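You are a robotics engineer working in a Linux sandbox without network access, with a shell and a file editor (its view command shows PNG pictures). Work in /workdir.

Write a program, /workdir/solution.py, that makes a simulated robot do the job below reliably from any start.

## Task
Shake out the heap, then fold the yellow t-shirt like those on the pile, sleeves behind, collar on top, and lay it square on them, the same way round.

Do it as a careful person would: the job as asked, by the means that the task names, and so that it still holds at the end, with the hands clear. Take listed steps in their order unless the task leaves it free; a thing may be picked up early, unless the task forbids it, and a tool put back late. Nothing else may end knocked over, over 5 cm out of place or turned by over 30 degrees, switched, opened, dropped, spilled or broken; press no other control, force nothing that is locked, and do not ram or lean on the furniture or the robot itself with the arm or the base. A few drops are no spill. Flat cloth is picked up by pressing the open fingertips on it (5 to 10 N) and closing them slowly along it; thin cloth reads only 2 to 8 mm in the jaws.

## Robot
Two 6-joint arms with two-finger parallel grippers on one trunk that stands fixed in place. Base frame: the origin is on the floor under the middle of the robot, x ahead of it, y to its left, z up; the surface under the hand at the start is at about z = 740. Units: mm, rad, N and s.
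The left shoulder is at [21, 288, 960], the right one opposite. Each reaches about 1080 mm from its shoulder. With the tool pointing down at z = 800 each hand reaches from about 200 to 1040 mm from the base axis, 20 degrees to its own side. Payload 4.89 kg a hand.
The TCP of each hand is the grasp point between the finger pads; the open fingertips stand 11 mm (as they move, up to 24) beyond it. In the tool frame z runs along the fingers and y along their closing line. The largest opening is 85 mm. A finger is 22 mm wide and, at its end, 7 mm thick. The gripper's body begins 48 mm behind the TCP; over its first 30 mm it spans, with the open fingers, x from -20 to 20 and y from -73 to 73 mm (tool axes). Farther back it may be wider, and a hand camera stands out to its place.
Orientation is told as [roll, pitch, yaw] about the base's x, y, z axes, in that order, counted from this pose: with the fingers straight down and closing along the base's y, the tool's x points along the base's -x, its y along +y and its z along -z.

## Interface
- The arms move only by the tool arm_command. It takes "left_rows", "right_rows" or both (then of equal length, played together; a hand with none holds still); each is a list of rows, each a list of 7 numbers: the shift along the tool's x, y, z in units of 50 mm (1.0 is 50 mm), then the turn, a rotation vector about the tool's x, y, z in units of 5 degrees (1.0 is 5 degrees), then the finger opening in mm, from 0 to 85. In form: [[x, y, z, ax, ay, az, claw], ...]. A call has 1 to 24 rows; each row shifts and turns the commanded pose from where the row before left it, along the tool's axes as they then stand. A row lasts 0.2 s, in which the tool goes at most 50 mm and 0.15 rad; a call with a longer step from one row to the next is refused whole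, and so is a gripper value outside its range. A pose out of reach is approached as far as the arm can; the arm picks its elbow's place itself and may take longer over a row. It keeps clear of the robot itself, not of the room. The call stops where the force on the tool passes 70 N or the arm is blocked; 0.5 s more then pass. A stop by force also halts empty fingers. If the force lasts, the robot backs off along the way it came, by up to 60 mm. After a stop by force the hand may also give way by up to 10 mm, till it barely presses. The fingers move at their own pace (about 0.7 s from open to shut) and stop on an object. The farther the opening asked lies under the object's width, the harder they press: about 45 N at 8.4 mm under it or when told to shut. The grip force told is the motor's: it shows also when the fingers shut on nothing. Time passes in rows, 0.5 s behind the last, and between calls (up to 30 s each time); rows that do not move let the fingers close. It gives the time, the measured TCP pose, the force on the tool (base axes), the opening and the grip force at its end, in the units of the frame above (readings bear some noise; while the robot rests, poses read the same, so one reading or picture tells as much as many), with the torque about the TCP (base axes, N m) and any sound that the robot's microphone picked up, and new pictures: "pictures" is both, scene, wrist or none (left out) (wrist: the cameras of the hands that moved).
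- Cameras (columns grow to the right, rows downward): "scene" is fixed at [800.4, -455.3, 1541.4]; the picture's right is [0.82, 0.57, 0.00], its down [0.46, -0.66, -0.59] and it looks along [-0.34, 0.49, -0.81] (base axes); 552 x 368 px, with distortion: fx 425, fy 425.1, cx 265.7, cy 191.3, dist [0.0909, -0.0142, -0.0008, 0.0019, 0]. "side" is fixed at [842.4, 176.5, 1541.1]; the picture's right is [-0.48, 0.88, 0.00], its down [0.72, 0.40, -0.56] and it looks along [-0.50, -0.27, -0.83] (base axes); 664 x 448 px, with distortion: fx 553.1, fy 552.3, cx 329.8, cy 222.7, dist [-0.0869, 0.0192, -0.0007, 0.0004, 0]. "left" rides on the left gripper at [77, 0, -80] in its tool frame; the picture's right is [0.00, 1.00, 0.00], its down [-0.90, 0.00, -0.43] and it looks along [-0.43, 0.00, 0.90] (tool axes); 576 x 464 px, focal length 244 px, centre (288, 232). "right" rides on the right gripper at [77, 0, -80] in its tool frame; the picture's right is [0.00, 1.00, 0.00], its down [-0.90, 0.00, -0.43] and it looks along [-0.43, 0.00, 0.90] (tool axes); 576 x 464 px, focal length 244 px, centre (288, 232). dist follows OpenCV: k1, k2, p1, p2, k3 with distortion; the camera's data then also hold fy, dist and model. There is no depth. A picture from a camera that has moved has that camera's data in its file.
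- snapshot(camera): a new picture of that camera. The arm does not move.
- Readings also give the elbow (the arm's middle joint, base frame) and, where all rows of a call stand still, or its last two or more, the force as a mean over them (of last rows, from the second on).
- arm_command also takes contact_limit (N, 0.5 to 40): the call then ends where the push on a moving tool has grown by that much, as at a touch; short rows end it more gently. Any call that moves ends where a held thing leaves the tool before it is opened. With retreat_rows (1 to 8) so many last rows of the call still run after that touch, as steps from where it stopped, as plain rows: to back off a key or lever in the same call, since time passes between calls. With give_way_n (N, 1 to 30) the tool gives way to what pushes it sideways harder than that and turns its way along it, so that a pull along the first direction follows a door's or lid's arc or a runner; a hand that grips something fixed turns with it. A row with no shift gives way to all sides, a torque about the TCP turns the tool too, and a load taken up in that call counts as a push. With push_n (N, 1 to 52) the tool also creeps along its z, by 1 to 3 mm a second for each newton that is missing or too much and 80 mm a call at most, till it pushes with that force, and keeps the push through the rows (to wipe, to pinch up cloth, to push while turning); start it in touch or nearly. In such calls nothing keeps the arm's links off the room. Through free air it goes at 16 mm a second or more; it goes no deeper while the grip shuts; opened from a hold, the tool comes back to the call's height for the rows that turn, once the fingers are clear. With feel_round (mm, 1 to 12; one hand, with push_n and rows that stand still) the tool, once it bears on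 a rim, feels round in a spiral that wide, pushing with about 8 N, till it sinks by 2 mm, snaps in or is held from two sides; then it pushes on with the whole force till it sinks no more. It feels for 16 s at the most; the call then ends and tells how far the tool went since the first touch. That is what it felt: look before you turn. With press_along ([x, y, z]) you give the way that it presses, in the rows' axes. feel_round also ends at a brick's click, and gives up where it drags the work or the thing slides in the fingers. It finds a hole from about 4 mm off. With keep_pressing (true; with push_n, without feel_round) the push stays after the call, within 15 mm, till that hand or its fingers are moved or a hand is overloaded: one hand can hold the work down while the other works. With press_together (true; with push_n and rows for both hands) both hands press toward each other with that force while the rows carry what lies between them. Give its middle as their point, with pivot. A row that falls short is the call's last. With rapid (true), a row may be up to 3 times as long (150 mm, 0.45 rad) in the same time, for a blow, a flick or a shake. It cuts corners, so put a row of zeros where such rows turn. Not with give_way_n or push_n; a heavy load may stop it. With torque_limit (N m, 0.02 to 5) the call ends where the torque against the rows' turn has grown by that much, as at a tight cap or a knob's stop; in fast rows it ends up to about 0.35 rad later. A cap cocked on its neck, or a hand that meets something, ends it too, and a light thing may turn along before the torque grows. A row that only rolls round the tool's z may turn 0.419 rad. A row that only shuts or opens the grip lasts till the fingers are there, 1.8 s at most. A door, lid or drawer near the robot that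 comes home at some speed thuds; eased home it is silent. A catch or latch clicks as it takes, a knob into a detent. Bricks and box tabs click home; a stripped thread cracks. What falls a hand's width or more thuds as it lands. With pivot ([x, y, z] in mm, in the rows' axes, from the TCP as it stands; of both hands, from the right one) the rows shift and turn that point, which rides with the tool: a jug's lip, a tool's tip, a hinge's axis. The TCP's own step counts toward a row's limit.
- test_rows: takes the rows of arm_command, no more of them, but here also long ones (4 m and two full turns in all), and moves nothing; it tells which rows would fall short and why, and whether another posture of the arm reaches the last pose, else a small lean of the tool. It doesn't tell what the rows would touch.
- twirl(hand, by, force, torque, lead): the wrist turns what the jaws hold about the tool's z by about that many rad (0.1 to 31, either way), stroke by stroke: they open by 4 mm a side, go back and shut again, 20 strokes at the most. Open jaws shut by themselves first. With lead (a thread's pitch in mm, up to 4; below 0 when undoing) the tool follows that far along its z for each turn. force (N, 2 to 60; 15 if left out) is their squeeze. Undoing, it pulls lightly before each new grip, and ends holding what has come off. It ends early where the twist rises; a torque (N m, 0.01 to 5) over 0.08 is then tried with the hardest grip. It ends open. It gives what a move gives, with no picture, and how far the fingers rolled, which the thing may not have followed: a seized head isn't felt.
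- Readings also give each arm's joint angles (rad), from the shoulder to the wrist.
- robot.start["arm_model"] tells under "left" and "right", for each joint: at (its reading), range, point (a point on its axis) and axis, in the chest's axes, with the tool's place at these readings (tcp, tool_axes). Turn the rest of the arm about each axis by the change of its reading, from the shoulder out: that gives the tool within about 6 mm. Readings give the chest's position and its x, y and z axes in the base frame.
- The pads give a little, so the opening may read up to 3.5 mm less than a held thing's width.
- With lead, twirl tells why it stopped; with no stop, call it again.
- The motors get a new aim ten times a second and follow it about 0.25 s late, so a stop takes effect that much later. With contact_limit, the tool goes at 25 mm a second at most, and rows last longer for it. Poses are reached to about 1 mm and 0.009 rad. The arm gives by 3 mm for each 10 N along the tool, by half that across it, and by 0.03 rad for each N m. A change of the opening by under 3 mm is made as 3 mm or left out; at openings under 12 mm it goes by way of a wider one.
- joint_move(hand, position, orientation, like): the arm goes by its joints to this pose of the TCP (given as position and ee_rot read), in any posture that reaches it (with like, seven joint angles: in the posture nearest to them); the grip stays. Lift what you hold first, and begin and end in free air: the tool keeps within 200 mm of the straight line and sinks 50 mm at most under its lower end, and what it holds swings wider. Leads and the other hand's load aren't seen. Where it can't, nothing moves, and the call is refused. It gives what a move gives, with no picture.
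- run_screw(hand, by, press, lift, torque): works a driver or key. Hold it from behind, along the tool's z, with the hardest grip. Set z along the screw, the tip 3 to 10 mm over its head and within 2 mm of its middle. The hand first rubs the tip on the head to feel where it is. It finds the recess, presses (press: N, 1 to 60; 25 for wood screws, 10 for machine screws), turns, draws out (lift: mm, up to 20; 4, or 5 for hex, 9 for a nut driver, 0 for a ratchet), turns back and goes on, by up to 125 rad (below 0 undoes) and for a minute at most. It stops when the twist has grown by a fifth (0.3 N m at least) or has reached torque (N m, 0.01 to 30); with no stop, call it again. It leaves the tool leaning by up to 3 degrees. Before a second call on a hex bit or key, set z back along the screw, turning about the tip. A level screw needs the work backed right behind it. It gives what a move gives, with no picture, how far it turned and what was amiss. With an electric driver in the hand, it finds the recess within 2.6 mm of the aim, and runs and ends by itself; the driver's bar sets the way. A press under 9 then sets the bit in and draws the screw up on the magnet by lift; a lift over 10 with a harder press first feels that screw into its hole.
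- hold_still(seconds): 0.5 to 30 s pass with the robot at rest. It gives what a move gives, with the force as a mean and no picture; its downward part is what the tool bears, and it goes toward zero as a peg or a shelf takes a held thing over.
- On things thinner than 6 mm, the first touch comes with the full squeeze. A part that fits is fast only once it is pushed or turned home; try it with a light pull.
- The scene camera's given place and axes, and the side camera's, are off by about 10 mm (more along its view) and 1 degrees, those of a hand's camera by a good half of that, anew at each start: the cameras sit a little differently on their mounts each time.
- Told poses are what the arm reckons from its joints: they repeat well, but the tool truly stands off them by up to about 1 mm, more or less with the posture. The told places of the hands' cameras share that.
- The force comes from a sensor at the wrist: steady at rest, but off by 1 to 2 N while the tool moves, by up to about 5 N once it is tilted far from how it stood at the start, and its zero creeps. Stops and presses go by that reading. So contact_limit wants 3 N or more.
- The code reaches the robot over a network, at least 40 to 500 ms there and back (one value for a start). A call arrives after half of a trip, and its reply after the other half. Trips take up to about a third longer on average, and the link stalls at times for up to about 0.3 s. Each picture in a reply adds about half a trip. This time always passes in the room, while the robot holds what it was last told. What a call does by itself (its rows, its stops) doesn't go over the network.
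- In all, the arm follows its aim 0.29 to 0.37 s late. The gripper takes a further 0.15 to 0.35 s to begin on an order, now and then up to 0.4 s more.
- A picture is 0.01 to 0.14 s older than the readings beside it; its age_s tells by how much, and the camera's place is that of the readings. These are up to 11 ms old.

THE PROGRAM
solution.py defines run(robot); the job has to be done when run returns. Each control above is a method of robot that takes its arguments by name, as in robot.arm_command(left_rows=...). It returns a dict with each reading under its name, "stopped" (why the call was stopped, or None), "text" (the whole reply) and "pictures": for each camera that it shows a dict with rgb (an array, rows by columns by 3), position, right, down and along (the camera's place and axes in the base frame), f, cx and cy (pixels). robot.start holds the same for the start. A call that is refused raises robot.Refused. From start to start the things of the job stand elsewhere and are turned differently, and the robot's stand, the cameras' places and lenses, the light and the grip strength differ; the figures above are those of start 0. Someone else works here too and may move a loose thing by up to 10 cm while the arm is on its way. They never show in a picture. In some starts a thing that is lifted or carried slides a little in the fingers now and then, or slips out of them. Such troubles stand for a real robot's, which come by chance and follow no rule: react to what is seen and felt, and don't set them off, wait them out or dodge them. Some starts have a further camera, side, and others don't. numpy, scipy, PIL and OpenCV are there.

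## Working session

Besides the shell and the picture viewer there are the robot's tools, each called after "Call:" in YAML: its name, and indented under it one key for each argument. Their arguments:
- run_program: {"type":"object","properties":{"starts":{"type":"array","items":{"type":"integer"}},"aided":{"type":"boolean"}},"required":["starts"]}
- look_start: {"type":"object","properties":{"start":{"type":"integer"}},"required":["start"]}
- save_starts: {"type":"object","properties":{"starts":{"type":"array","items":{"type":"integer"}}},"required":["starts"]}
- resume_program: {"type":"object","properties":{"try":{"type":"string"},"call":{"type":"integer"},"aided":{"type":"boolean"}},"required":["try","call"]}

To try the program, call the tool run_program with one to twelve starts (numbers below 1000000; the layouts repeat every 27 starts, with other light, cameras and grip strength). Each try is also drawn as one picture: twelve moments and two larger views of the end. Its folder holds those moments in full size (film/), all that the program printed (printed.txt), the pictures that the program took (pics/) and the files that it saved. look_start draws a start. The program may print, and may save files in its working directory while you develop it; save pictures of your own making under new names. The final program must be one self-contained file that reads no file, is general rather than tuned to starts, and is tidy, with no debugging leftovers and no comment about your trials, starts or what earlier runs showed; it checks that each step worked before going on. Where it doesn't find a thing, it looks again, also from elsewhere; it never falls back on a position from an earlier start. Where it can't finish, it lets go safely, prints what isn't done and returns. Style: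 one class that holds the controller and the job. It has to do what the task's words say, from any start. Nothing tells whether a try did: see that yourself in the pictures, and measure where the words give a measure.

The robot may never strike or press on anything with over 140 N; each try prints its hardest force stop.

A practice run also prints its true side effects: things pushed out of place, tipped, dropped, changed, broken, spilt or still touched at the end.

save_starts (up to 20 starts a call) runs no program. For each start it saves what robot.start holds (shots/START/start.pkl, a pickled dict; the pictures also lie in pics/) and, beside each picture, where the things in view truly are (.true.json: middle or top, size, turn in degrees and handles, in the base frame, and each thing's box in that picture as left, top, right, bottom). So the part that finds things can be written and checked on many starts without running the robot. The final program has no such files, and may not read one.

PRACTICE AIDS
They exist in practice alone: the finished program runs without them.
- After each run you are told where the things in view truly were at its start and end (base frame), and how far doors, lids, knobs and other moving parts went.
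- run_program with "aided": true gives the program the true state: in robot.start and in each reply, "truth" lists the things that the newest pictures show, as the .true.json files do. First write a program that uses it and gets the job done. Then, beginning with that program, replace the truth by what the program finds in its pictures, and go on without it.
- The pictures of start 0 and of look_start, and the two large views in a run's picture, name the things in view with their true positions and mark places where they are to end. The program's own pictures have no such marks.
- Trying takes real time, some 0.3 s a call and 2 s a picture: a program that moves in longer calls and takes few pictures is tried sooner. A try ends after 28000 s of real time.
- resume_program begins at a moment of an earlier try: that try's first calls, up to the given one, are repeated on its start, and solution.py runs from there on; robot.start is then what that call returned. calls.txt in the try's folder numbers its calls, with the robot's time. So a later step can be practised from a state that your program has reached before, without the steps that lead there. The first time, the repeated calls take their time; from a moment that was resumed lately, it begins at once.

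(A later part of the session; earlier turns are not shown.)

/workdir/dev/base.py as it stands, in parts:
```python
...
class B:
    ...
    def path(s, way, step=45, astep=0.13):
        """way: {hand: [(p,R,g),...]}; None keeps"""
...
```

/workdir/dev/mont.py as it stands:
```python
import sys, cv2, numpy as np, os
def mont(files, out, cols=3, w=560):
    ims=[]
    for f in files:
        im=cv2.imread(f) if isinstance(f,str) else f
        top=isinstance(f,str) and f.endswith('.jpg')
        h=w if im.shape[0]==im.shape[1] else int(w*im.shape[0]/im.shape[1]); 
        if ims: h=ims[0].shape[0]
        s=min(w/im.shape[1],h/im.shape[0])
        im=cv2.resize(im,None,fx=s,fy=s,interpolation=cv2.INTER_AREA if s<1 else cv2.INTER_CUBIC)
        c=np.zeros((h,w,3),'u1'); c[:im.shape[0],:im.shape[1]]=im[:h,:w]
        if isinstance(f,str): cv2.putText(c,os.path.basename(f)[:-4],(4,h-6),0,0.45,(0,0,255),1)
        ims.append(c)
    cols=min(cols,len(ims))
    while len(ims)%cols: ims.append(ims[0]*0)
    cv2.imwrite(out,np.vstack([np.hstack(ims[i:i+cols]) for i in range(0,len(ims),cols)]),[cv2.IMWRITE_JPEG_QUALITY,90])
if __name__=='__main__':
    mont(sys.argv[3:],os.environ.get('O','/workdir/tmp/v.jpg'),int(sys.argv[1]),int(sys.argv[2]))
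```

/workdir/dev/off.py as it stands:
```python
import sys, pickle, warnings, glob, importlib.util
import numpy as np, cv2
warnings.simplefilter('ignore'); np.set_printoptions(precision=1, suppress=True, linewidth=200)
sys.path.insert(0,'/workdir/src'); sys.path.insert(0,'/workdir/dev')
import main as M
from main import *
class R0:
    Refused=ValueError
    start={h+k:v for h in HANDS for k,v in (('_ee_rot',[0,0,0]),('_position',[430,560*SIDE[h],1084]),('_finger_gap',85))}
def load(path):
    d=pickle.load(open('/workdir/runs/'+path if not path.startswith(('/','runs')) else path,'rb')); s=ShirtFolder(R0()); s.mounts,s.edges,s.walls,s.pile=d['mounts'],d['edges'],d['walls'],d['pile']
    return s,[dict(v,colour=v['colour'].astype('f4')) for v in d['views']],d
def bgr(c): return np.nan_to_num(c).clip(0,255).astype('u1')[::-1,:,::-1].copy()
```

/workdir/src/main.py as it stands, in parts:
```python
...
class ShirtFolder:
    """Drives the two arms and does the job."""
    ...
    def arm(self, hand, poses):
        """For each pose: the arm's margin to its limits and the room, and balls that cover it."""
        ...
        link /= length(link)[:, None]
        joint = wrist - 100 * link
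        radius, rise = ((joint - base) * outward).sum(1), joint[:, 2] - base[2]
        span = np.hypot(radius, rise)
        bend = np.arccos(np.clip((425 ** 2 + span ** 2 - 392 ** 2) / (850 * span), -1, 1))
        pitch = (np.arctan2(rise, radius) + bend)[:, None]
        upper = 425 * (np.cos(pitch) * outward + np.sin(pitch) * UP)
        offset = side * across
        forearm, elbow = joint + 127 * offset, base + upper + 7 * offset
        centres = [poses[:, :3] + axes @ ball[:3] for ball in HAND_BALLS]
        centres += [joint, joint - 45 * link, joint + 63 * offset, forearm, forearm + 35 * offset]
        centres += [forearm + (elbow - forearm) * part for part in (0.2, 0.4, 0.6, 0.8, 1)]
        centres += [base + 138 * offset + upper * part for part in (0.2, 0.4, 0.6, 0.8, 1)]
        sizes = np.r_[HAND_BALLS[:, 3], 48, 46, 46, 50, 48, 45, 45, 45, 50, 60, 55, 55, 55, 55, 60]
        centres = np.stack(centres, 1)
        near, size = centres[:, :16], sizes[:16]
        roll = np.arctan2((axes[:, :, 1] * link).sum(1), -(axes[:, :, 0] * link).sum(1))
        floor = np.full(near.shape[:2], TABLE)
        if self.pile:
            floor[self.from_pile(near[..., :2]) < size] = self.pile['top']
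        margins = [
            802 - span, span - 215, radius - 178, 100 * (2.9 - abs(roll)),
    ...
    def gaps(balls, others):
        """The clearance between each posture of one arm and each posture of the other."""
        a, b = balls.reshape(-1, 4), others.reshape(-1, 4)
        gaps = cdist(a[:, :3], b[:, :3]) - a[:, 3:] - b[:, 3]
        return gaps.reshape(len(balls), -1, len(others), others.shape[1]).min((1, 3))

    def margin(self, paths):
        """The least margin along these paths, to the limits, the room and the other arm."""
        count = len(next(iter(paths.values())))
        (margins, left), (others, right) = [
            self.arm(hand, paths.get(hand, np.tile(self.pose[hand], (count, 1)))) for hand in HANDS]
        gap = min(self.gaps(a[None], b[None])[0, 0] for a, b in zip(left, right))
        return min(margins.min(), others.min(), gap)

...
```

Call:
run_program:
  starts: [378,379,381,385,390,391,402,404]
  aided: true

```text
start 378: the program ran to its end; ended at 14 s after 188 calls; force stops 0; side effects: none; picture: runs/030_start378/film.png
truly, at the start (base frame, mm): yellow tie-dyed t-shirt middle [654.0, -61.0, 774.0], its own corners (two of the hem, then the upper outer ends) [[732.0, -80.0, 742.0], [661.0, -67.0, 741.0], [642.0, 48.0, 741.0], [680.0, -151.0, 741.0]], the middle of its top edge [580.0, -8.0, 748.0], 20% lying open; folded blue t-shirt middle [402.0, -516.0, 771.0], turned -105.0 degrees; folded pink t-shirt middle [407.0, -520.0, 750.0], turned -106.0 degrees
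truly, at the end (base frame, mm): yellow tie-dyed t-shirt middle [654.0, -61.0, 774.0], its own corners (two of the hem, then the upper outer ends) [[732.0, -80.0, 742.0], [661.0, -67.0, 741.0], [642.0, 48.0, 741.0], [680.0, -151.0, 741.0]], the middle of its top edge [580.0, -8.0, 748.0], 20% lying open

start 379: the program ran to its end; ended at 17 s after 188 calls; force stops 0; side effects: none; picture: runs/030_start379/film.png
truly, at the start (base frame, mm): yellow tie-dyed t-shirt middle [622.0, -39.0, 774.0], its own corners (two of the hem, then the upper outer ends) [[698.0, -13.0, 742.0], [631.0, -40.0, 741.0], [553.0, 46.0, 741.0], [692.0, -101.0, 741.0]], the middle of its top edge [531.0, -35.0, 748.0], 20% lying open; folded blue t-shirt middle [487.0, -577.0, 771.0], turned -95.0 degrees; folded pink t-shirt middle [494.0, -581.0, 750.0], turned -96.0 degrees
truly, at the end (base frame, mm): yellow tie-dyed t-shirt middle [622.0, -39.0, 774.0], its own corners (two of the hem, then the upper outer ends) [[698.0, -13.0, 742.0], [631.0, -40.0, 741.0], [553.0, 46.0, 741.0], [692.0, -101.0, 741.0]], the middle of its top edge [531.0, -35.0, 748.0], 20% lying open; folded blue t-shirt middle [487.0, -577.0, 771.0], turned -95.0 degrees; folded pink t-shirt middle [494.0, -581.0, 750.0], turned -96.0 degrees

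start 381: the program ran to its end; ended at 0 s after 0 calls; force stops 0; side effects: none; picture: runs/030_start381/film.png
truly, at the start (base frame, mm): yellow tie-dyed t-shirt middle [786.0, 0.0, 774.0], its own corners (two of the hem, then the upper outer ends) [[866.0, 11.0, 742.0], [795.0, -3.0, 741.0], [734.0, 96.0, 741.0], [844.0, -74.0, 741.0]], the middle of its top edge [698.0, 20.0, 748.0], 20% lying open; folded blue t-shirt middle [563.0, -549.0, 771.0], turned -105.0 degrees; folded pink t-shirt middle [569.0, -553.0, 750.0], turned -106.0 degrees
truly, at the end (base frame, mm): yellow tie-dyed t-shirt middle [786.0, 0.0, 774.0], its own corners (two of the hem, then the upper outer ends) [[866.0, 11.0, 742.0], [795.0, -3.0, 741.0], [734.0, 96.0, 741.0], [844.0, -74.0, 741.0]], the middle of its top edge [698.0, 20.0, 748.0], 20% lying open; folded blue t-shirt middle [563.0, -549.0, 771.0], turned -105.0 degrees; folded pink t-shirt middle [569.0, -553.0, 750.0], turned -106.0 degrees
, 0, 30], 'right': np.r_[fixed, 0, 0, 0, 30]}); s.state = s.robot.hold_still(seconds=0.5); s.read_poses(); out = []
    ~~~~~~~~^^^^^^^^^^^^^^^^^^^^^^^^^^^^^^^^^^^^^^^^^^^^^^^^^^^^^^^^^^^^^^^^^^^^^^^^^^^^^^^^^^
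  File "solution.py", line 329, in travel
    self.glide({hand: way[every - 1::every] for hand, way in leg.items()}, 90, 0.35,
    ~~~~~~~~~~^^^^^^^^^^^^^^^^^^^^^^^^^^^^^^^^^^^^^^^^^^^^^^^^^^^^^^^^^^^^^^^^^^^^^^
               rapid=True)
               ^^^^^^^^^^^
  File "solution.py", line 263, in glide
    raise RuntimeError('the way is not clear')
RuntimeError: the way is not clear

start 385: the program ran to its end; ended at 30 s after 188 calls; force stops 0; side effects: none; picture: runs/030_start385/film.png
truly, at the start (base frame, mm): yellow tie-dyed t-shirt middle [691.0, 26.0, 774.0], its own corners (two of the hem, then the upper outer ends) [[771.0, 35.0, 742.0], [699.0, 23.0, 741.0], [641.0, 123.0, 741.0], [747.0, -49.0, 741.0]], the middle of its top edge [603.0, 49.0, 748.0], 20% lying open
truly, at the end (base frame, mm): yellow tie-dyed t-shirt middle [691.0, 26.0, 774.0], its own corners (two of the hem, then the upper outer ends) [[771.0, 35.0, 742.0], [699.0, 23.0, 741.0], [641.0, 123.0, 741.0], [747.0, -49.0, 741.0]], the middle of its top edge [603.0, 49.0, 748.0], 20% lying open; folded blue t-shirt middle [473.0, -422.0, 771.0], turned -82.0 degrees; folded pink t-shirt middle [481.0, -415.0, 750.0], turned -83.0 degrees

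start 390: the program ran to its end; ended at 58 s after 188 calls; force stops 0; side effects: none; picture: runs/030_start390/film.png
truly, at the start (base frame, mm): yellow tie-dyed t-shirt middle [577.0, -72.0, 774.0], its own corners (two of the hem, then the upper outer ends) [[657.0, -79.0, 742.0], [585.0, -77.0, 741.0], [547.0, 33.0, 741.0], [617.0, -157.0, 741.0]], the middle of its top edge [495.0, -32.0, 748.0], 20% lying open; folded blue t-shirt middle [418.0, -598.0, 771.0], turned -79.0 degrees; folded pink t-shirt middle [426.0, -590.0, 750.0], turned -80.0 degrees
truly, at the end (base frame, mm): yellow tie-dyed t-shirt middle [577.0, -72.0, 774.0], its own corners (two of the hem, then the upper outer ends) [[657.0, -79.0, 742.0], [585.0, -77.0, 741.0], [547.0, 33.0, 741.0], [617.0, -157.0, 741.0]], the middle of its top edge [495.0, -32.0, 748.0], 20% lying open

start 391: the program ran to its end; ended at 18 s after 188 calls; force stops 0; side effects: none; picture: runs/030_start391/film.png
truly, at the start (base frame, mm): yellow tie-dyed t-shirt middle [527.0, 395.0, 774.0], its own corners (two of the hem, then the upper outer ends) [[607.0, 391.0, 742.0], [534.0, 390.0, 741.0], [493.0, 499.0, 741.0], [570.0, 312.0, 741.0]], the middle of its top edge [443.0, 431.0, 748.0], 20% lying open; folded blue t-shirt middle [345.0, -94.0, 771.0], turned -85.0 degrees; folded pink t-shirt middle [354.0, -89.0, 750.0], turned -86.0 degrees
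truly, at the end (base frame, mm): yellow tie-dyed t-shirt middle [527.0, 395.0, 774.0], its own corners (two of the hem, then the upper outer ends) [[607.0, 391.0, 742.0], [534.0, 390.0, 741.0], [493.0, 499.0, 741.0], [570.0, 312.0, 741.0]], the middle of its top edge [443.0, 431.0, 748.0], 20% lying open

start 402: the program ran to its end; ended at 0 s after 0 calls; force stops 0; side effects: none; picture: runs/030_start402/film.png
truly, at the start (base frame, mm): yellow tie-dyed t-shirt middle [757.0, -83.0, 774.0], its own corners (two of the hem, then the upper outer ends) [[827.0, -42.0, 742.0], [766.0, -82.0, 741.0], [672.0, -13.0, 741.0], [838.0, -129.0, 741.0]], the middle of its top edge [667.0, -97.0, 748.0], 20% lying open; folded blue t-shirt middle [536.0, -553.0, 771.0], turned -95.0 degrees; folded pink t-shirt middle [543.0, -557.0, 750.0], turned -96.0 degrees
truly, at the end (base frame, mm): yellow tie-dyed t-shirt middle [757.0, -83.0, 774.0], its own corners (two of the hem, then the upper outer ends) [[827.0, -42.0, 742.0], [766.0, -82.0, 741.0], [672.0, -13.0, 741.0], [838.0, -129.0, 741.0]], the middle of its top edge [667.0, -97.0, 748.0], 20% lying open; folded blue t-shirt middle [536.0, -553.0, 771.0], turned -95.0 degrees; folded pink t-shirt middle [543.0, -557.0, 750.0], turned -96.0 degrees
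, 0, 30], 'right': np.r_[fixed, 0, 0, 0, 30]}); s.state = s.robot.hold_still(seconds=0.5); s.read_poses(); out = []
    ~~~~~~~~^^^^^^^^^^^^^^^^^^^^^^^^^^^^^^^^^^^^^^^^^^^^^^^^^^^^^^^^^^^^^^^^^^^^^^^^^^^^^^^^^^
  File "solution.py", line 329, in travel
    self.glide({hand: way[every - 1::every] for hand, way in leg.items()}, 90, 0.35,
    ~~~~~~~~~~^^^^^^^^^^^^^^^^^^^^^^^^^^^^^^^^^^^^^^^^^^^^^^^^^^^^^^^^^^^^^^^^^^^^^^
               rapid=True)
               ^^^^^^^^^^^
  File "solution.py", line 263, in glide
    raise RuntimeError('the way is not clear')
RuntimeError: the way is not clear

start 404: the program ran to its end; ended at 31 s after 188 calls; force stops 0; side effects: none; picture: runs/030_start404/film.png
truly, at the start (base frame, mm): yellow tie-dyed t-shirt middle [811.0, -11.0, 774.0], its own corners (two of the hem, then the upper outer ends) [[887.0, -36.0, 742.0], [817.0, -18.0, 741.0], [805.0, 98.0, 741.0], [830.0, -103.0, 741.0]], the middle of its top edge [740.0, 45.0, 748.0], 20% lying open
truly, at the end (base frame, mm): yellow tie-dyed t-shirt middle [811.0, -11.0, 774.0], its own corners (two of the hem, then the upper outer ends) [[887.0, -36.0, 742.0], [817.0, -18.0, 741.0], [805.0, 98.0, 741.0], [830.0, -103.0, 741.0]], the middle of its top edge [740.0, 45.0, 748.0], 20% lying open
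```

```bash
cd /workdir; cat > tmp/d2.py <<'E'
import sys,re; sys.path[:0]=['/workdir/dev']
from off import *
from mont import mont
s=ShirtFolder(R0()); ims=[]; import collections; why=collections.Counter()
for n in (378,390,379,391,385,404):
    D=pickle.load(open(f'runs/030_start{n}/probe.pkl','rb'))
    for lv in (1,0,2):
        im=np.full((560,700,3),255,'u1'); R=D[0][0]; P=lambda p:(int(350-(p[1]-R[1]-60)),int(520-(p[0]-220)))
        B=s.arm('right',R[None])[1]
        for b in B[0]: cv2.circle(im,P(b),int(b[3]),(200,220,200))
        for _,poses,t in D[lv*62:lv*62+62]:
            f=np.zeros(25,int)
            for m,w in re.findall(r'row ([\d, ]+) \(([^;)]*)',t):
                f[[int(x) for x in m.split(',') if x.strip()]]=1 if 'other arm' in w else 2; why[re.sub(r'row \d+','',w)]+=1
            g=s.gaps(s.arm('left',poses)[1],B)[:,0]
            for k in range(1,24):
                cv2.circle(im,P(poses[k]),4,[(180,180,180),(0,0,255),(255,0,0)][f[k+1]],-1)
                if g[k]<0: cv2.circle(im,P(poses[k]),2,(0,0,0),-1)
        cv2.putText(im,f'{n} R={R[:3]} z={poses[0,2]:.0f} yaw={poses[0,3]:.1f}',(5,20),0,0.6,(0,0,0),1); ims.append(im)
print(why); print(D[70][2])
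mont(ims,'tmp/v.jpg',3,520)
E
python3 tmp/d2.py
```

```text
Counter({': the arm would meet the other arm': 490, ': joint 3 at its end (1 is at the shoulder': 89, ": the arm would meet the robot's body": 10, ': the arm is stretched': 1})
every row is in reach
```

View /workdir/tmp/v.jpg

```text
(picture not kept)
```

```bash
cd /workdir; python3 - <<'E'
s=open('src/main.py').read()
s=s.replace("base + upper + 7 * offset","base + upper - 7 * offset")
s=s.replace("centres += [base + 138 * offset + upper * part for part in (0.2, 0.4, 0.6, 0.8, 1)]","centres += [base - 138 * offset + upper * part for part in (0, 0.2, 0.4, 0.6, 0.8, 1)]")
s=s.replace("45, 45, 45, 50, 60, 55, 55, 55, 55, 60]","45, 45, 45, 50, 62, 65, 62, 62, 62, 62, 65]")
open('src/main.py','w').write(s)
E
cat > tmp/d3.py <<'E'
import sys,re,collections; sys.path[:0]=['/workdir/dev']
from off import *
s=ShirtFolder(R0()); X=[];Y=[];I=[]
def add(L,R,t):
    f=np.zeros(26,int)
    for m,w in re.findall(r'row ([\d, ]+) \(([^;)]*)',t):
        f[[int(x) for x in m.split(',') if x.strip()]]=1 if 'other arm' in w else 2
    if f[1] or (f==2).any() or 'refused' in t: return
    k=f.argmax() if f.any() else len(L)
    a,b=s.arm('left',L[:k])[1],s.arm('right',R[:k])[1]
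    G=np.linalg.norm(a[:,:,None,:3]-b[:,None,:,:3],axis=-1)-a[:,:,None,3]-b[:,None,:,3]
    for i in range(k): X.append(G[i].min()); Y.append(f[i+1]); I.append(tuple(sorted(divmod(int(G[i].argmin()),a.shape[1]))))
for f in glob.glob('runs/030*/probe.pkl'):
    for R,L,t in pickle.load(open(f,'rb')): add(L,np.tile(R,(24,1)),t)
for f in glob.glob('runs/02[67]*/probe.pkl'):
    for w,g,t in pickle.load(open(f,'rb')): add(w['left'][1:],w['right'][1:],t)
X=np.array(X);Y=np.array(Y)
print([(a,int(((X>a)&(X<=a+10)).sum()),round(Y[(X>a)&(X<=a+10)].mean(),3)) for a in range(-50,120,10)])
print(collections.Counter(i for i,x,y in zip(I,X,Y) if y and x>0).most_common(20))
for p,_ in collections.Counter(i for i,x,y in zip(I,X,Y) if y).most_common(25): print(p,np.percentile([x for i,x,y in zip(I,X,Y) if y and i==p],[10,50,90,100]))
E
python3 tmp/d3.py
```

```text
[(-50, 321, np.float64(0.14)), (-40, 485, np.float64(0.186)), (-30, 806, np.float64(0.222)), (-20, 1192, np.float64(0.122)), (-10, 1779, np.float64(0.058)), (0, 2406, np.float64(0.069)), (10, 2686, np.float64(0.04)), (20, 2742, np.float64(0.027)), (30, 2771, np.float64(0.008)), (40, 2479, np.float64(0.001)), (50, 2213, np.float64(0.0)), (60, 2086, np.float64(0.0)), (70, 1212, np.float64(0.0)), (80, 1100, np.float64(0.0)), (90, 1002, np.float64(0.0)), (100, 901, np.float64(0.0)), (110, 829, np.float64(0.0))]
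[((10, 26), 68), ((9, 26), 47), ((10, 22), 32), ((11, 26), 15), ((4, 25), 15), ((10, 25), 12), ((4, 21), 12), ((9, 21), 12), ((8, 26), 12), ((9, 22), 11), ((5, 26), 10), ((8, 21), 9), ((5, 21), 8), ((9, 25), 7), ((5, 25), 7), ((4, 23), 6), ((3, 21), 6), ((12, 14), 6), ((11, 25), 5), ((2, 21), 5)]
(10, 26) [-10.2   8.9  24.3  33.7]
(9, 26) [-5.3 10.4 25.4 29.9]
(9, 12) [-50.  -28.6 -17.3   2.6]
(10, 25) [-37.4 -10.6  16.8  30.7]
(10, 24) [-31.  -22.   -2.1  22.6]
(7, 12) [-47.6 -27.1 -18.   -9.3]
(10, 22) [-13.6   6.8  12.   15. ]
(11, 26) [-17.3   2.2  21.3  36.4]
(10, 23) [-34.2 -29.2 -10.4   3. ]
(10, 17) [-21.3 -11.3   2.6   3.4]
(10, 12) [-37.3 -11.8   2.6   6.9]
(11, 24) [-52.7 -21.9 -18.  -15.4]
(2, 7) [-40.7 -33.8 -24.4 -21.3]
(9, 18) [-19.4 -14.2   8.1  23.6]
(4, 25) [-12.3  10.4  33.3  38.7]
(4, 8) [-25.3 -21.3 -16.4 -15.8]
(9, 11) [-49.  -25.7 -19.3 -18.8]
(10, 18) [-23.1 -12.3   6.8  19.4]
(5, 8) [-51.4 -29.1 -13.8  -7.4]
(8, 26) [-70.9   9.2  25.2  32.4]
(7, 11) [-43.6 -19.3 -15.9 -15.6]
(11, 23) [-27.8 -17.7  -1.    3.9]
(4, 21) [-0.4 13.9 23.9 25.4]
(5, 6) [-52.3 -39.8 -28.8 -19.3]
(5, 11) [-23.3 -16.6 -11.7  -9. ]
```

```bash
cd /workdir; sed -i 's/45, 45, 45, 50, 62, 65, 62, 62, 62, 62, 65\]/50, 54, 60, 60, 70, 90, 78, 72, 80, 92, 96]/' src/main.py; grep -n "sizes = np.r_" src/main.py; python3 tmp/d3.py | head -2
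```

```text
169:        sizes = np.r_[HAND_BALLS[:, 3], 48, 46, 46, 50, 48, 50, 54, 60, 60, 70, 90, 78, 72, 80, 92, 96]
[(-50, 497, np.float64(0.197)), (-40, 875, np.float64(0.192)), (-30, 1354, np.float64(0.177)), (-20, 1888, np.float64(0.103)), (-10, 2472, np.float64(0.062)), (0, 2848, np.float64(0.014)), (10, 2650, np.float64(0.002)), (20, 2456, np.float64(0.0)), (30, 2271, np.float64(0.0)), (40, 2041, np.float64(0.0)), (50, 1854, np.float64(0.0)), (60, 1733, np.float64(0.0)), (70, 962, np.float64(0.0)), (80, 866, np.float64(0.0)), (90, 818, np.float64(0.0)), (100, 745, np.float64(0.0)), (110, 716, np.float64(0.0))]
[((9, 25), 5), ((4, 15), 4), ((10, 12), 4), ((4, 25), 3), ((3, 25), 3), ((10, 26), 2), ((2, 26), 2), ((12, 14), 2), ((5, 26), 2), ((7, 26), 2), ((12, 15), 1), ((10, 24), 1), ((12, 25), 1), ((8, 26), 1), ((9, 26), 1), ((10, 17), 1), ((8, 12), 1), ((2, 25), 1), ((11, 26), 1), ((3, 21), 1)]
```

```bash
cd /workdir; for s in 356 371 370 363; do echo == $s; grep -A60 "^variant" runs/029_start$s/log.txt | grep -v "^#.*rapid\|^>" | cut -c1-250 | tail -50; done | head -150
```

```text
== 356
variant None False True ((0.15, 0.33), (0.5, 0.42), (0.85, 0.24)) 10 2.5
side -1 -151.41075722137526 [ 355.7 -201. ] 1
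#70 t=138 real=4 n=5 l [493, 112, 769] g=35.9 F=1 r [827, 74, 769] g=36.3 F=2 
#71 t=140 real=21 n=4 l [494, 112, 768] g=3.3 F=7 r [828, 73, 768] g=2.2 F=8 push_n 
< pinch True
#72 t=143 real=24 n=10 l [497, -80, 780] g=3.0 F=1 r [834, -20, 775] g=2.2 F=1 
#73 t=144 real=10 n=1 l [497, -80, 781] g=21.8 F=1 r [833, -20, 775] g=22.6 F=2 
#74 t=147 real=14 n=4 l [499, -116, 778] g=21.8 F=1 r [835, -56, 772] g=22.6 F=0 
#75 t=148 real=7 n=4 l [498, -117, 912] g=21.8 F=1 r [835, -56, 906] g=22.6 F=1 
< set_down True
   T [[845, -33, 752], [840, -206, 744], [526, -321, 748], [503, -91, 750], [424, -83, 742]] box [[526, -321], [862, -205], [855, 30], [438, -7]] 778.0 0.78
   fit 3 [856.1 -63.8 182.7] 1.1 10.3
side 1 152.6395053782548 [334.9 242.6] 1
#83 t=164 real=4 n=5 l [526, -321, 769] g=36.3 F=1 r [845, -219, 770] g=36.3 F=1 
#84 t=166 real=15 n=4 l [528, -321, 768] g=1.9 F=7 r [845, -218, 767] g=1.9 F=8 push_n 
< pinch True
#85 t=169 real=31 n=12 l [519, -46, 781] g=1.9 F=1 r [841, -122, 776] g=1.9 F=1 
#86 t=171 real=12 n=1 l [519, -46, 781] g=21.8 F=0 r [841, -122, 776] g=21.8 F=1 
#87 t=172 real=14 n=4 l [517, -10, 778] g=21.8 F=1 r [839, -86, 773] g=21.8 F=0 
#88 t=174 real=10 n=4 l [518, -10, 911] g=21.8 F=1 r [839, -86, 907] g=21.8 F=1 
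< set_down True
   T [[847, -45, 752], [847, -121, 746], [521, -55, 762], [502, -85, 754], [426, -97, 742]] box [[440, -172], [864, -162], [857, 17], [447, -1]] 776.0 0.57
   fit 4 [859.8 -74.6 182.3] 3.3 8.7
slide {'right': [[831.8307673768445, -75.7533720597722, 880.0, 0.03981154469326498], [831.8307673768445, -75.7533720597722, 752.0, 0.03981154469326498], [831.0698695940563, -44.72740238003056, 752.0, 0.09798918642640952], [829.6691560092873, -13.7643
#96 t=194 real=4 n=4 l [469, -89, 776] g=11.5 F=1 r [832, -75, 777] g=11.8 F=1 
#97 t=197 real=19 n=10 l [472, -59, 768] g=11.5 F=1 r [829, 18, 772] g=11.8 F=0 push_n 
#98 t=198 real=10 n=4 l [473, -60, 907] g=11.5 F=0 r [828, 18, 911] g=11.8 F=1 
   T [[846, 25, 754], [846, -109, 745], [523, -50, 762], [504, -80, 754], [426, -89, 742]] box [[445, -170], [865, -149], [846, 54], [450, 7]] 775.0 0.59
   fit 4 [856.  -59.3 184.7] 5.3 18.1
#106 t=212 real=4 n=5 l [447, -14, 768] g=35.9 F=1 r [446, -168, 770] g=36.6 F=1 
#107 t=214 real=18 n=4 l [448, -14, 768] g=2.2 F=7 r [446, -168, 768] g=1.9 F=6 push_n 
< pinch True
#108 t=219 real=49 n=19 l [840, 19, 780] g=2.2 F=2 r [855, -133, 782] g=1.9 F=1 
#109 t=220 real=16 n=1 l [840, 19, 779] g=21.8 F=0 r [855, -132, 781] g=21.8 F=1 
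#110 t=222 real=12 n=4 l [880, 19, 775] g=22.6 F=0 r [896, -135, 776] g=21.8 F=1 
#111 t=224 real=10 n=4 l [880, 18, 908] g=21.8 F=0 r [892, -133, 910] g=21.8 F=1 
< set_down True
   T [[854, 6, 748], [835, -118, 744], [752, -115, 748], [734, 18, 752], [872, -55, 742]] box [[656, -157], [851, -165], [850, 45], [661, 41]] 780.0 0.31
== 371
variant None False True ((0.15, 0.33), (0.5, 0.42), (0.85, 0.24)) 2 2.5
side 1 149.49329292194494 [325.8 243.1] 1
#70 t=144 real=4 n=5 l [508, -305, 770] g=36.1 F=1 r [826, -302, 768] g=36.1 F=0 
#71 t=146 real=16 n=4 l [508, -305, 766] g=2.1 F=7 r [826, -302, 766] g=2.3 F=8 push_n 
< pinch True
#72 t=150 real=21 n=13 l [584, -37, 781] g=2.1 F=2 r [852, -214, 775] g=2.3 F=0 
#73 t=151 real=9 n=1 l [584, -37, 781] g=22.1 F=2 r [852, -214, 775] g=22.3 F=0 
#74 t=153 real=10 n=4 l [594, -3, 778] g=22.1 F=0 r [861, -180, 772] g=22.3 F=1 
#75 t=155 real=9 n=4 l [595, -2, 911] g=22.1 F=1 r [862, -180, 906] g=22.3 F=0 
< set_down True
   T [[914, -31, 751], [851, -212, 749], [573, -39, 759], [629, 150, 745], [471, -58, 742]] box [[462, -150], [863, -257], [923, -29], [629, 150]] 766.0 0.77
   fit 3 [ 886.7 -177.9  163.5] 0.9 4.7
side -1 -154.97291915953397 [ 343.8 -235.4] 1
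#83 t=169 real=7 n=5 l [624, 146, 768] g=36.3 F=0 r [910, -21, 770] g=36.8 F=1 
#84 t=172 real=25 n=4 l [625, 146, 766] g=2.1 F=7 r [911, -22, 768] g=2.3 F=7 push_n 
< pinch True
#85 t=175 real=32 n=11 l [549, -108, 780] g=2.1 F=2 r [884, -122, 775] g=2.3 F=1 
#86 t=177 real=15 n=1 l [549, -107, 780] g=22.1 F=1 r [884, -122, 775] g=22.3 F=0 
#87 t=178 real=15 n=4 l [538, -141, 778] g=22.1 F=0 r [874, -156, 771] g=22.3 F=0 
#88 t=180 real=7 n=4 l [538, -141, 911] g=22.1 F=1 r [874, -157, 905] g=22.3 F=1 
< set_down True
   T [[886, -133, 747], [857, -201, 749], [580, -34, 757], [558, -108, 760], [477, -45, 742]] box [[466, -138], [869, -246], [920, -75], [525, 34]] 772.0 0.55
   fit 4 [ 894.7 -161.5  164.6] 1.8 7.3
slide {'right': [[867.7507699107322, -154.06200236876708, 880.0, -0.26845073675801423], [867.7507699107322, -154.06200236876708, 752.0, -0.26845073675801423], [854.5081795148361, -89.40402375389269, 752.0, 0.02243747190770673], [825.305622085788, -25
#96 t=200 real=5 n=4 l [516, -58, 775] g=12.0 F=1 r [866, -154, 776] g=12.0 F=0 
#97 t=203 real=33 n=14 l [480, -166, 768] g=12.0 F=2 r [779, 34, 767] g=12.0 F=3 push_n 
#98 t=205 real=14 n=4 l [480, -166, 907] g=12.0 F=1 r [779, 34, 906] g=12.0 F=1 
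   T [[805, 62, 746], [826, -24, 749], [518, -77, 756], [545, -149, 760], [441, -146, 742]] box [[488, -228], [870, -54], [790, 116], [431, -60]] 772.0 0.55
   fit 4 [833.4  21.8 204.9] 3.9 11.2
#106 t=220 real=6 n=5 l [428, -81, 767] g=36.3 F=0 r [484, -221, 769] g=36.3 F=1 
#107 t=222 real=23 n=4 l [428, -82, 767] g=0.0 F=7 r [485, -221, 768] g=2.1 F=7 push_n 
#108 t=225 real=24 n=1 l [428, -82, 768] g=36.1 F=1 r [485, -221, 769] g=36.1 F=0 
#109 t=226 real=8 n=4 l [425, -80, 902] g=36.1 F=1 r [486, -222, 903] g=36.1 F=1 
< pinch False
   T [[803, 46, 746], [820, -39, 749], [509, -80, 756], [537, -153, 759], [436, -149, 742]] box [[476, -227], [862, -72], [793, 101], [419, -62]] 771.0 0.56
   fit 4 [829.    9.9 203.1] 3.2 10.5
== 370
variant (60, 1) False False ((0.2, 0.26), (0.55, 0.3), (0.85, 0.13)) 2 4
side 1 156.08623754026308 [357.4 176.3] 1
#70 t=147 real=5 n=5 l [684, 43, 767] g=36.4 F=1 r [483, -229, 767] g=36.0 F=1 
#71 t=149 real=16 n=4 l [685, 43, 766] g=2.7 F=8 r [484, -229, 766] g=2.0 F=7 push_n 
< pinch True
#72 t=152 real=16 n=7 l [790, -46, 783] g=2.7 F=1 r [562, -299, 776] g=2.0 F=1 
#73 t=153 real=7 n=1 l [790, -46, 782] g=21.6 F=1 r [562, -298, 776] g=21.9 F=1 
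#74 t=154 real=8 n=4 l [824, -70, 777] g=21.6 F=1 r [590, -322, 773] g=21.9 F=1 
#75 t=156 real=9 n=4 l [821, -71, 911] g=21.6 F=1 r [589, -322, 906] g=21.9 F=1 
< set_down True
   T [[714, -441, 745], [571, -330, 761], [768, -59, 762], [910, -202, 747], [851, -9, 742]] box [[524, -298], [714, -441], [957, -164], [786, 37]] 779.0 0.72
   fit 3 [ 588.7 -346.7   51.7] 1.7 7.1
side -1 -152.85458803093752 [ 310.9 -191.5] 2
#83 t=171 real=4 n=5 r [748, -393, 769] g=36.4 F=1 
#84 t=174 real=21 n=4 r [748, -393, 766] g=2.4 F=6 push_n 
< pinch True
#85 t=176 real=24 n=5 r [666, -333, 775] g=2.0 F=1 
#86 t=177 real=12 n=1 r [666, -333, 775] g=21.9 F=1 
#87 t=179 real=13 n=4 r [639, -311, 772] g=21.9 F=1 
#88 t=180 real=10 n=4 r [638, -311, 906] g=21.9 F=1 
< set_down True
#90 t=184 real=6 n=5 r [928, -224, 768] g=36.0 F=4 
#91 t=186 real=19 n=4 r [928, -224, 768] g=0.0 F=7 push_n 
#92 t=189 real=16 n=1 r [928, -224, 769] g=36.0 F=1 
#93 t=190 real=5 n=4 r [928, -226, 902] g=36.0 F=2 
< pinch False
#95 t=193 real=3 n=5 r [928, -225, 768] g=36.0 F=4 
#96 t=195 real=19 n=4 r [929, -225, 769] g=2.0 F=8 push_n 
< pinch True
#97 t=197 real=22 n=7 r [792, -112, 782] g=2.0 F=1 
#98 t=199 real=12 n=1 r [792, -112, 782] g=21.9 F=2 
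#99 t=200 real=13 n=4 r [764, -89, 779] g=21.9 F=0 
#100 t=202 real=11 n=4 r [764, -89, 913] g=21.9 F=1 
< set_down True
   T [[638, -374, 758], [563, -328, 760], [758, -52, 759], [818, -160, 758], [863, -30, 742]] box [[518, -294], [667, -413], [908, -57], [803, 21]] 777.0 0.54
   fit 4 [ 591.  -353.2   50.2] 5.8 13.3
#108 t=218 real=10 n=5 l [801, 20, 772] g=36.0 F=1 r [904, -83, 770] g=36.4 F=1 
#109 t=221 real=21 n=4 l [802, 19, 768] g=2.0 F=8 r [905, -84, 768] g=1.2 F=6 push_n 
== 363
variant (70, 1) False False ((0.2, 0.26), (0.55, 0.3), (0.85, 0.13)) 10 6
side 1 152.3742241969905 [304.1 212.3] 1
#66 t=142 real=5 n=5 l [400, -21, 766] g=36.0 F=1 r [690, 34, 769] g=36.4 F=1 
#67 t=144 real=17 n=4 l [400, -21, 766] g=2.8 F=7 r [690, 33, 766] g=3.2 F=6 push_n 
< pinch True
#68 t=147 real=22 n=11 l [400, -120, 776] g=2.8 F=2 r [685, -185, 782] g=2.8 F=2 
#69 t=149 real=9 n=1 l [400, -120, 776] g=21.6 F=2 r [684, -186, 782] g=22.0 F=1 
#70 t=151 real=8 n=4 l [400, -156, 774] g=21.6 F=1 r [684, -221, 778] g=22.0 F=1 
#71 t=152 real=6 n=4 l [400, -156, 906] g=21.6 F=1 r [684, -221, 912] g=22.0 F=0 
< set_down True
   T [[394, -320, 753], [401, -115, 750], [687, -180, 747], [710, -397, 754], [814, -165, 742]] box [[383, -317], [710, -397], [819, -114], [377, -70]] 775.0 0.77
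   fit 3 [ 375.7 -160.9   -0.7] 1.2 5.6
side -1 -152.69487428319064 [ 330.4 -230.8] 2
#79 t=169 real=9 n=5 l [450, -316, 773] g=36.4 F=1 
#80 t=172 real=23 n=4 l [450, -316, 766] g=2.0 F=7 push_n 
< pinch True
#81 t=174 real=22 n=6 l [444, -215, 776] g=2.0 F=2 
#82 t=176 real=14 n=1 l [444, -215, 776] g=22.0 F=2 
#83 t=177 real=15 n=4 l [445, -179, 773] g=22.0 F=1 
#84 t=179 real=6 n=4 l [445, -179, 907] g=22.0 F=1 
< set_down True
#86 t=186 real=5 n=5 r [704, -396, 770] g=36.0 F=0 
#87 t=188 real=9 n=4 r [704, -396, 764] g=0.0 F=8 push_n 
#88 t=190 real=5 n=1 r [704, -396, 764] g=36.0 F=1 
#89 t=192 real=3 n=4 r [702, -396, 903] g=36.0 F=1 
< pinch False
#91 t=195 real=4 n=5 r [703, -396, 769] g=36.0 F=1 
#92 t=197 real=16 n=4 r [703, -396, 764] g=0.0 F=7 push_n 
#93 t=199 real=5 n=1 r [703, -396, 764] g=36.0 F=0 
#94 t=201 real=6 n=4 r [702, -396, 903] g=36.0 F=1 
< pinch False
   T [[380, -232, 748], [398, -127, 751], [682, -184, 747], [668, -390, 753], [806, -171, 746]] box [[373, -83], [374, -273], [685, -376], [788, -89]] 776.0 0.67
   fit 4 [ 373.8 -177.     0.9] 15.3 85.0
#102 t=214 real=6 n=5 l [791, -92, 770] g=36.0 F=2 r [781, -246, 769] g=36.4 F=1 
```

View /workdir/runs/029_start356/film.png

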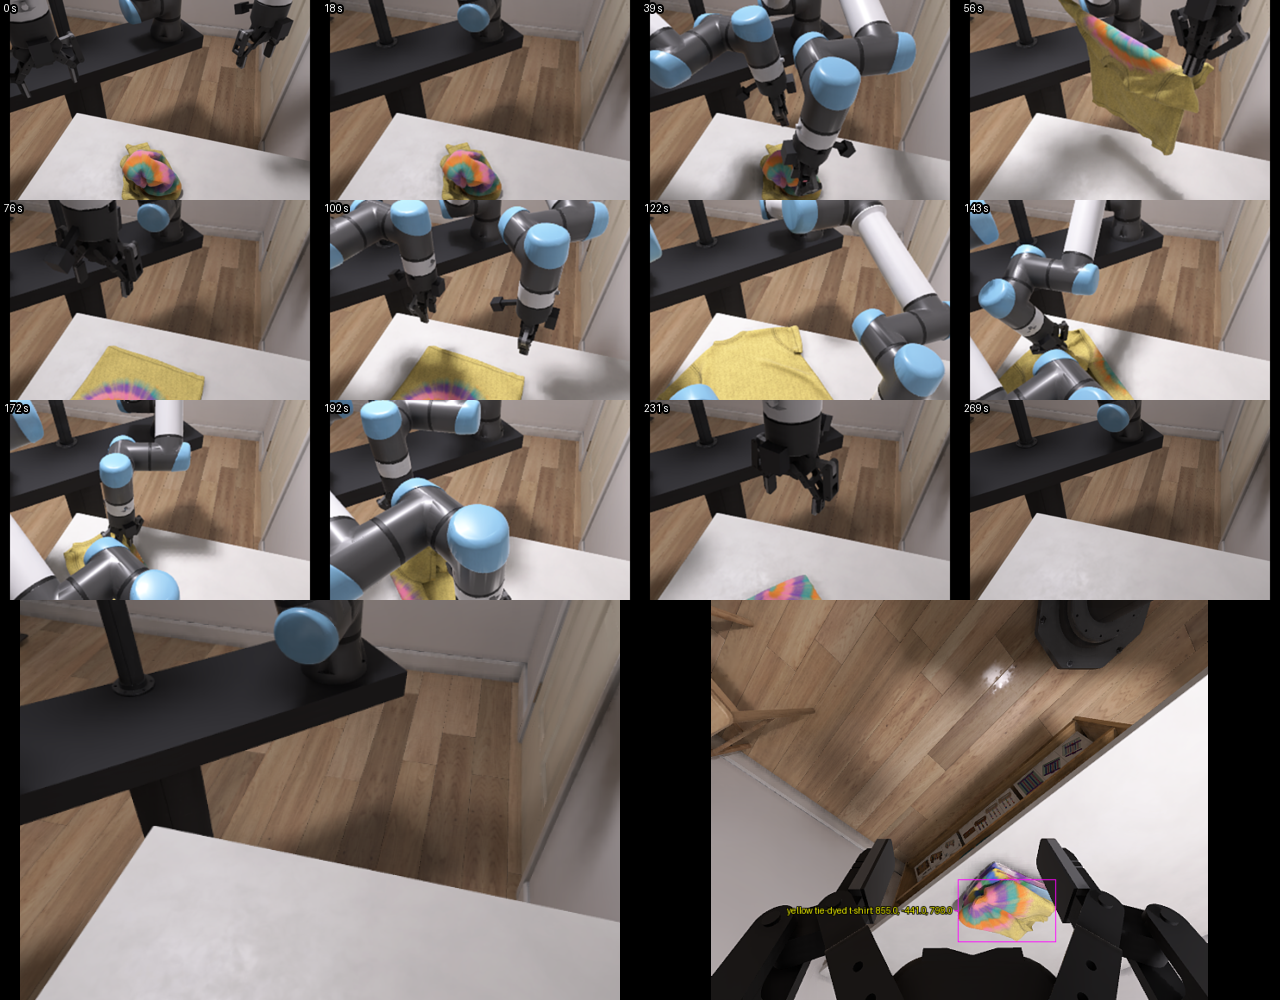

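```bash
cd /workdir; for s in 356 371 370 363; do echo == $s; grep -A60 "^stacking" runs/029_start$s/log.txt | cut -c1-420 ; done; python3 dev/mont.py 3 620 runs/029_start356/v09.jpg runs/029_start371/v10.jpg runs/029_start370/v08.jpg runs/029_start356/v11.jpg runs/029_start371/v12.jpg runs/029_start370/v10.jpg
```

```text
== 356
stacking 1.2410014428717435 [('right', np.float64(0.0), [0.8, 0.8, 0.8, 0.8, 0.8, 0.8, 0.8, 0.8, 0.8, 0.8, 0.8, 0.8, 0.8, 0.8, 0.8, 0.8, 0.8, 0.8, 0.8, 0.8, 0.8, 0.8, 0.8, 0.8, 0.8, 0.8, 0.8, 0.8, 0.8])]
#124 t=244 real=3 n=12 l [430, 561, 1085] g=85.1 F=0 r [627, -61, 898] g=45.9 F=3 rapid 
#125 t=245 real=2 n=4 r [628, -61, 778] g=45.9 F=2 
#126 t=247 real=7 n=6 r [686, -62, 777] g=45.9 F=3 
#127 t=249 real=16 n=1 r [686, -61, 771] g=5.2 F=3 
#128 t=254 real=60 n=24 r [828, -477, 841] g=4.8 F=2 
#129 t=256 real=13 n=2 r [813, -505, 809] g=4.8 F=3 
#130 t=257 real=14 n=1 r [812, -505, 813] g=30.0 F=2 
#131 t=259 real=12 n=7 r [785, -553, 913] g=30.0 F=3 
#132 t=261 real=2 n=6 l [431, 561, 1084] g=85.1 F=1 r [830, -367, 1135] g=85.1 F=0 rapid 
#135 t=266 real=3 n=12 l [430, 561, 1084] g=85.1 F=1 r [829, -488, 1134] g=85.1 F=1 rapid 
   T [[882, -324, 788], [939, -388, 785], [896, -462, 790], [792, -412, 795], [906, -338, 783]] box [[753, -442], [882, -567], [987, -397], [853, -299]] 826.0 0.26
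TRUTH {'name': 'yellow tie-dyed t-shirt', 'centre': [855.0, -441.0, 798.0], 'corners': [[753.0, -442.0, 790.0], [882.0, -567.0, 789.0], [987.0, -397.0, 790.0], [853.0, -299.0, 786.0]], 'top_z': 826.0, 'own_corners': [[882.0, -324.0, 788.0], [939.0, -388.0, 785.0], [896.0, -462.0, 790.0], [792.0, -412.0, 795.0]], 'lies_open': 0.26, 'neck': [906.0, -338.0, 783.0]}
#138 t=269 real=2 n=6 l [430, 560, 1084] g=85.1 F=1 r [430, -560, 1084] g=85.1 F=0 rapid 
END real 1365
== 371
stacking 2.1845550242625715 [('right', np.float64(0.0), [0.8, 0.8, 0.8, 0.8, 0.8, 0.8, 0.8, 0.8, 0.8, 0.8, 0.8, 0.8, 0.8, 0.8, 0.8, 0.8, 0.8, 0.8, 0.8, 0.8, 0.8, 0.8, 0.8, 0.8, 0.8, 0.8, 0.8, 0.8, 0.8])]
#135 t=275 real=3 n=12 l [430, 560, 1084] g=85.1 F=1 r [627, -88, 896] g=46.0 F=1 rapid 
#136 t=277 real=2 n=4 r [627, -89, 776] g=45.5 F=4 
#137 t=279 real=9 n=6 r [678, -63, 776] g=46.0 F=6 
#138 t=281 real=19 n=1 r [678, -63, 768] g=7.1 F=1 
#139 t=287 real=42 n=24 r [1062, -357, 807] g=7.1 F=1 
#140 t=290 real=28 n=12 r [890, -550, 812] g=7.1 F=2 
#141 t=292 real=15 n=1 r [890, -550, 815] g=30.4 F=1 
#142 t=294 real=14 n=7 r [848, -586, 915] g=30.4 F=1 
#143 t=296 real=2 n=6 l [430, 560, 1084] g=85.1 F=0 r [832, -421, 1134] g=84.9 F=1 rapid 
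#146 t=301 real=2 n=12 l [430, 560, 1084] g=85.1 F=1 r [824, -539, 1134] g=84.9 F=0 rapid 
   T [[1001, -409, 789], [1036, -472, 789], [930, -483, 811], [879, -492, 804], [1021, -424, 795]] box [[852, -477], [948, -626], [1080, -488], [986, -366]] 827.0 0.25
TRUTH {'name': 'yellow tie-dyed t-shirt', 'centre': [944.0, -501.0, 799.0], 'corners': [[852.0, -477.0, 798.0], [948.0, -626.0, 799.0], [1080.0, -488.0, 795.0], [986.0, -366.0, 792.0]], 'top_z': 827.0, 'own_corners': [[1001.0, -409.0, 789.0], [1036.0, -472.0, 789.0], [930.0, -483.0, 811.0], [879.0, -492.0, 804.0]], 'lies_open': 0.25, 'neck': [1021.0, -424.0, 795.0]}
#149 t=304 real=2 n=6 l [430, 560, 1084] g=85.1 F=0 r [430, -561, 1082] g=84.9 F=0 rapid 
END real 1474
== 370
stacking 5.583000738774646 [('right', np.float64(-0.4), [0.6, 0.8, 0.8, 0.8, 0.8, 0.8, 0.8, 0.8, 0.8, 0.8, 0.8, 0.8, 0.8, 0.8, 0.8, 0.8, 0.8, 0.8, 0.8, 0.8, 0.8, 0.8, 0.8, 0.8, 0.8, 0.8, 0.8, 0.8, 0.8])]
#126 t=254 real=4 n=12 l [431, 559, 1083] g=85.2 F=1 r [726, -196, 898] g=46.4 F=1 rapid 
#127 t=255 real=2 n=4 r [727, -194, 775] g=46.1 F=4 
#128 t=257 real=9 n=6 r [694, -241, 776] g=46.4 F=6 
#129 t=259 real=12 n=1 r [693, -241, 768] g=6.0 F=2 
#130 t=264 real=49 n=24 r [814, -120, 768] g=5.6 F=3 
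#131 t=270 real=43 n=24 r [1019, -343, 806] g=5.3 F=3 
#132 t=273 real=27 n=12 r [917, -586, 811] g=5.3 F=2 
#133 t=274 real=10 n=1 r [917, -586, 815] g=30.4 F=3 
#134 t=276 real=7 n=7 r [892, -636, 914] g=30.4 F=2 
#135 t=278 real=2 n=6 l [431, 560, 1084] g=85.2 F=1 r [821, -555, 1134] g=85.2 F=1 rapid 
#138 t=282 real=4 n=12 l [430, 560, 1084] g=85.2 F=1 r [832, -436, 1134] g=85.2 F=1 rapid 
   T [[1012, -415, 793], [1053, -436, 795], [1023, -574, 797], [908, -534, 794], [1003, -444, 818]] box [[850, -554], [1011, -629], [1102, -459], [990, -373]] 826.0 0.27
TRUTH {'name': 'yellow tie-dyed t-shirt', 'centre': [969.0, -525.0, 798.0], 'corners': [[850.0, -554.0, 798.0], [1011.0, -629.0, 786.0], [1102.0, -459.0, 796.0], [990.0, -373.0, 787.0]], 'top_z': 826.0, 'own_corners': [[1012.0, -415.0, 793.0], [1053.0, -436.0, 795.0], [1023.0, -574.0, 797.0], [908.0, -534.0, 794.0]], 'lies_open': 0.27, 'neck': [1003.0, -444.0, 818.0]}
#141 t=286 real=2 n=6 l [431, 561, 1084] g=85.2 F=1 r [430, -560, 1083] g=85.2 F=1 rapid 
END real 1508
== 363
stacking 7.657096221333507 [('right', np.float64(1.1), [0.8, 0.8, 0.8, 0.8, 0.8, 0.8, 0.8, 0.8, 0.8, 0.8, 0.8, 0.8, 0.8, 0.8, 0.8, 0.8, 0.8, 0.8, 0.8, 0.8, 0.8, 0.8, 0.8, 0.8, 0.8, 0.8, 0.8, 0.8, 0.7])]
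#120 t=247 real=3 n=12 l [430, 560, 1084] g=85.2 F=1 r [558, -123, 895] g=46.4 F=2 rapid 
#121 t=249 real=3 n=4 r [559, -124, 776] g=46.0 F=2 
#122 t=251 real=13 n=6 r [501, -130, 776] g=46.4 F=2 
#123 t=253 real=20 n=1 r [501, -131, 769] g=6.8 F=2 
#124 t=259 real=53 n=24 r [613, -402, 785] g=6.4 F=2 
#125 t=264 real=48 n=24 r [498, -593, 883] g=6.4 F=2 
#126 t=266 real=22 n=7 r [339, -623, 812] g=6.4 F=3 
#127 t=268 real=11 n=1 r [339, -623, 816] g=30.4 F=2 
#128 t=270 real=7 n=7 r [288, -630, 918] g=30.4 F=2 
#129 t=273 real=2 n=6 l [430, 560, 1084] g=85.2 F=1 r [416, -666, 1134] g=85.2 F=1 rapid 
#132 t=278 real=2 n=12 l [430, 560, 1084] g=85.2 F=1 r [472, -559, 1134] g=85.2 F=1 rapid 
   T [[523, -502, 777], [525, -609, 793], [381, -577, 799], [450, -416, 752], [515, -553, 787]] box [[375, -435], [352, -680], [550, -651], [446, -405]] 833.0 0.32
TRUTH {'name': 'yellow tie-dyed t-shirt', 'centre': [419.0, -568.0, 791.0], 'corners': [[375.0, -435.0, 753.0], [352.0, -680.0, 786.0], [550.0, -651.0, 791.0], [446.0, -405.0, 742.0]], 'top_z': 833.0, 'own_corners': [[523.0, -502.0, 777.0], [525.0, -609.0, 793.0], [381.0, -577.0, 799.0], [450.0, -416.0, 752.0]], 'lies_open': 0.32, 'neck': [515.0, -553.0, 787.0]}
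#135 t=282 real=2 n=6 l [430, 560, 1084] g=85.2 F=0 r [430, -559, 1084] g=85.2 F=1 rapid 
END real 1426
```

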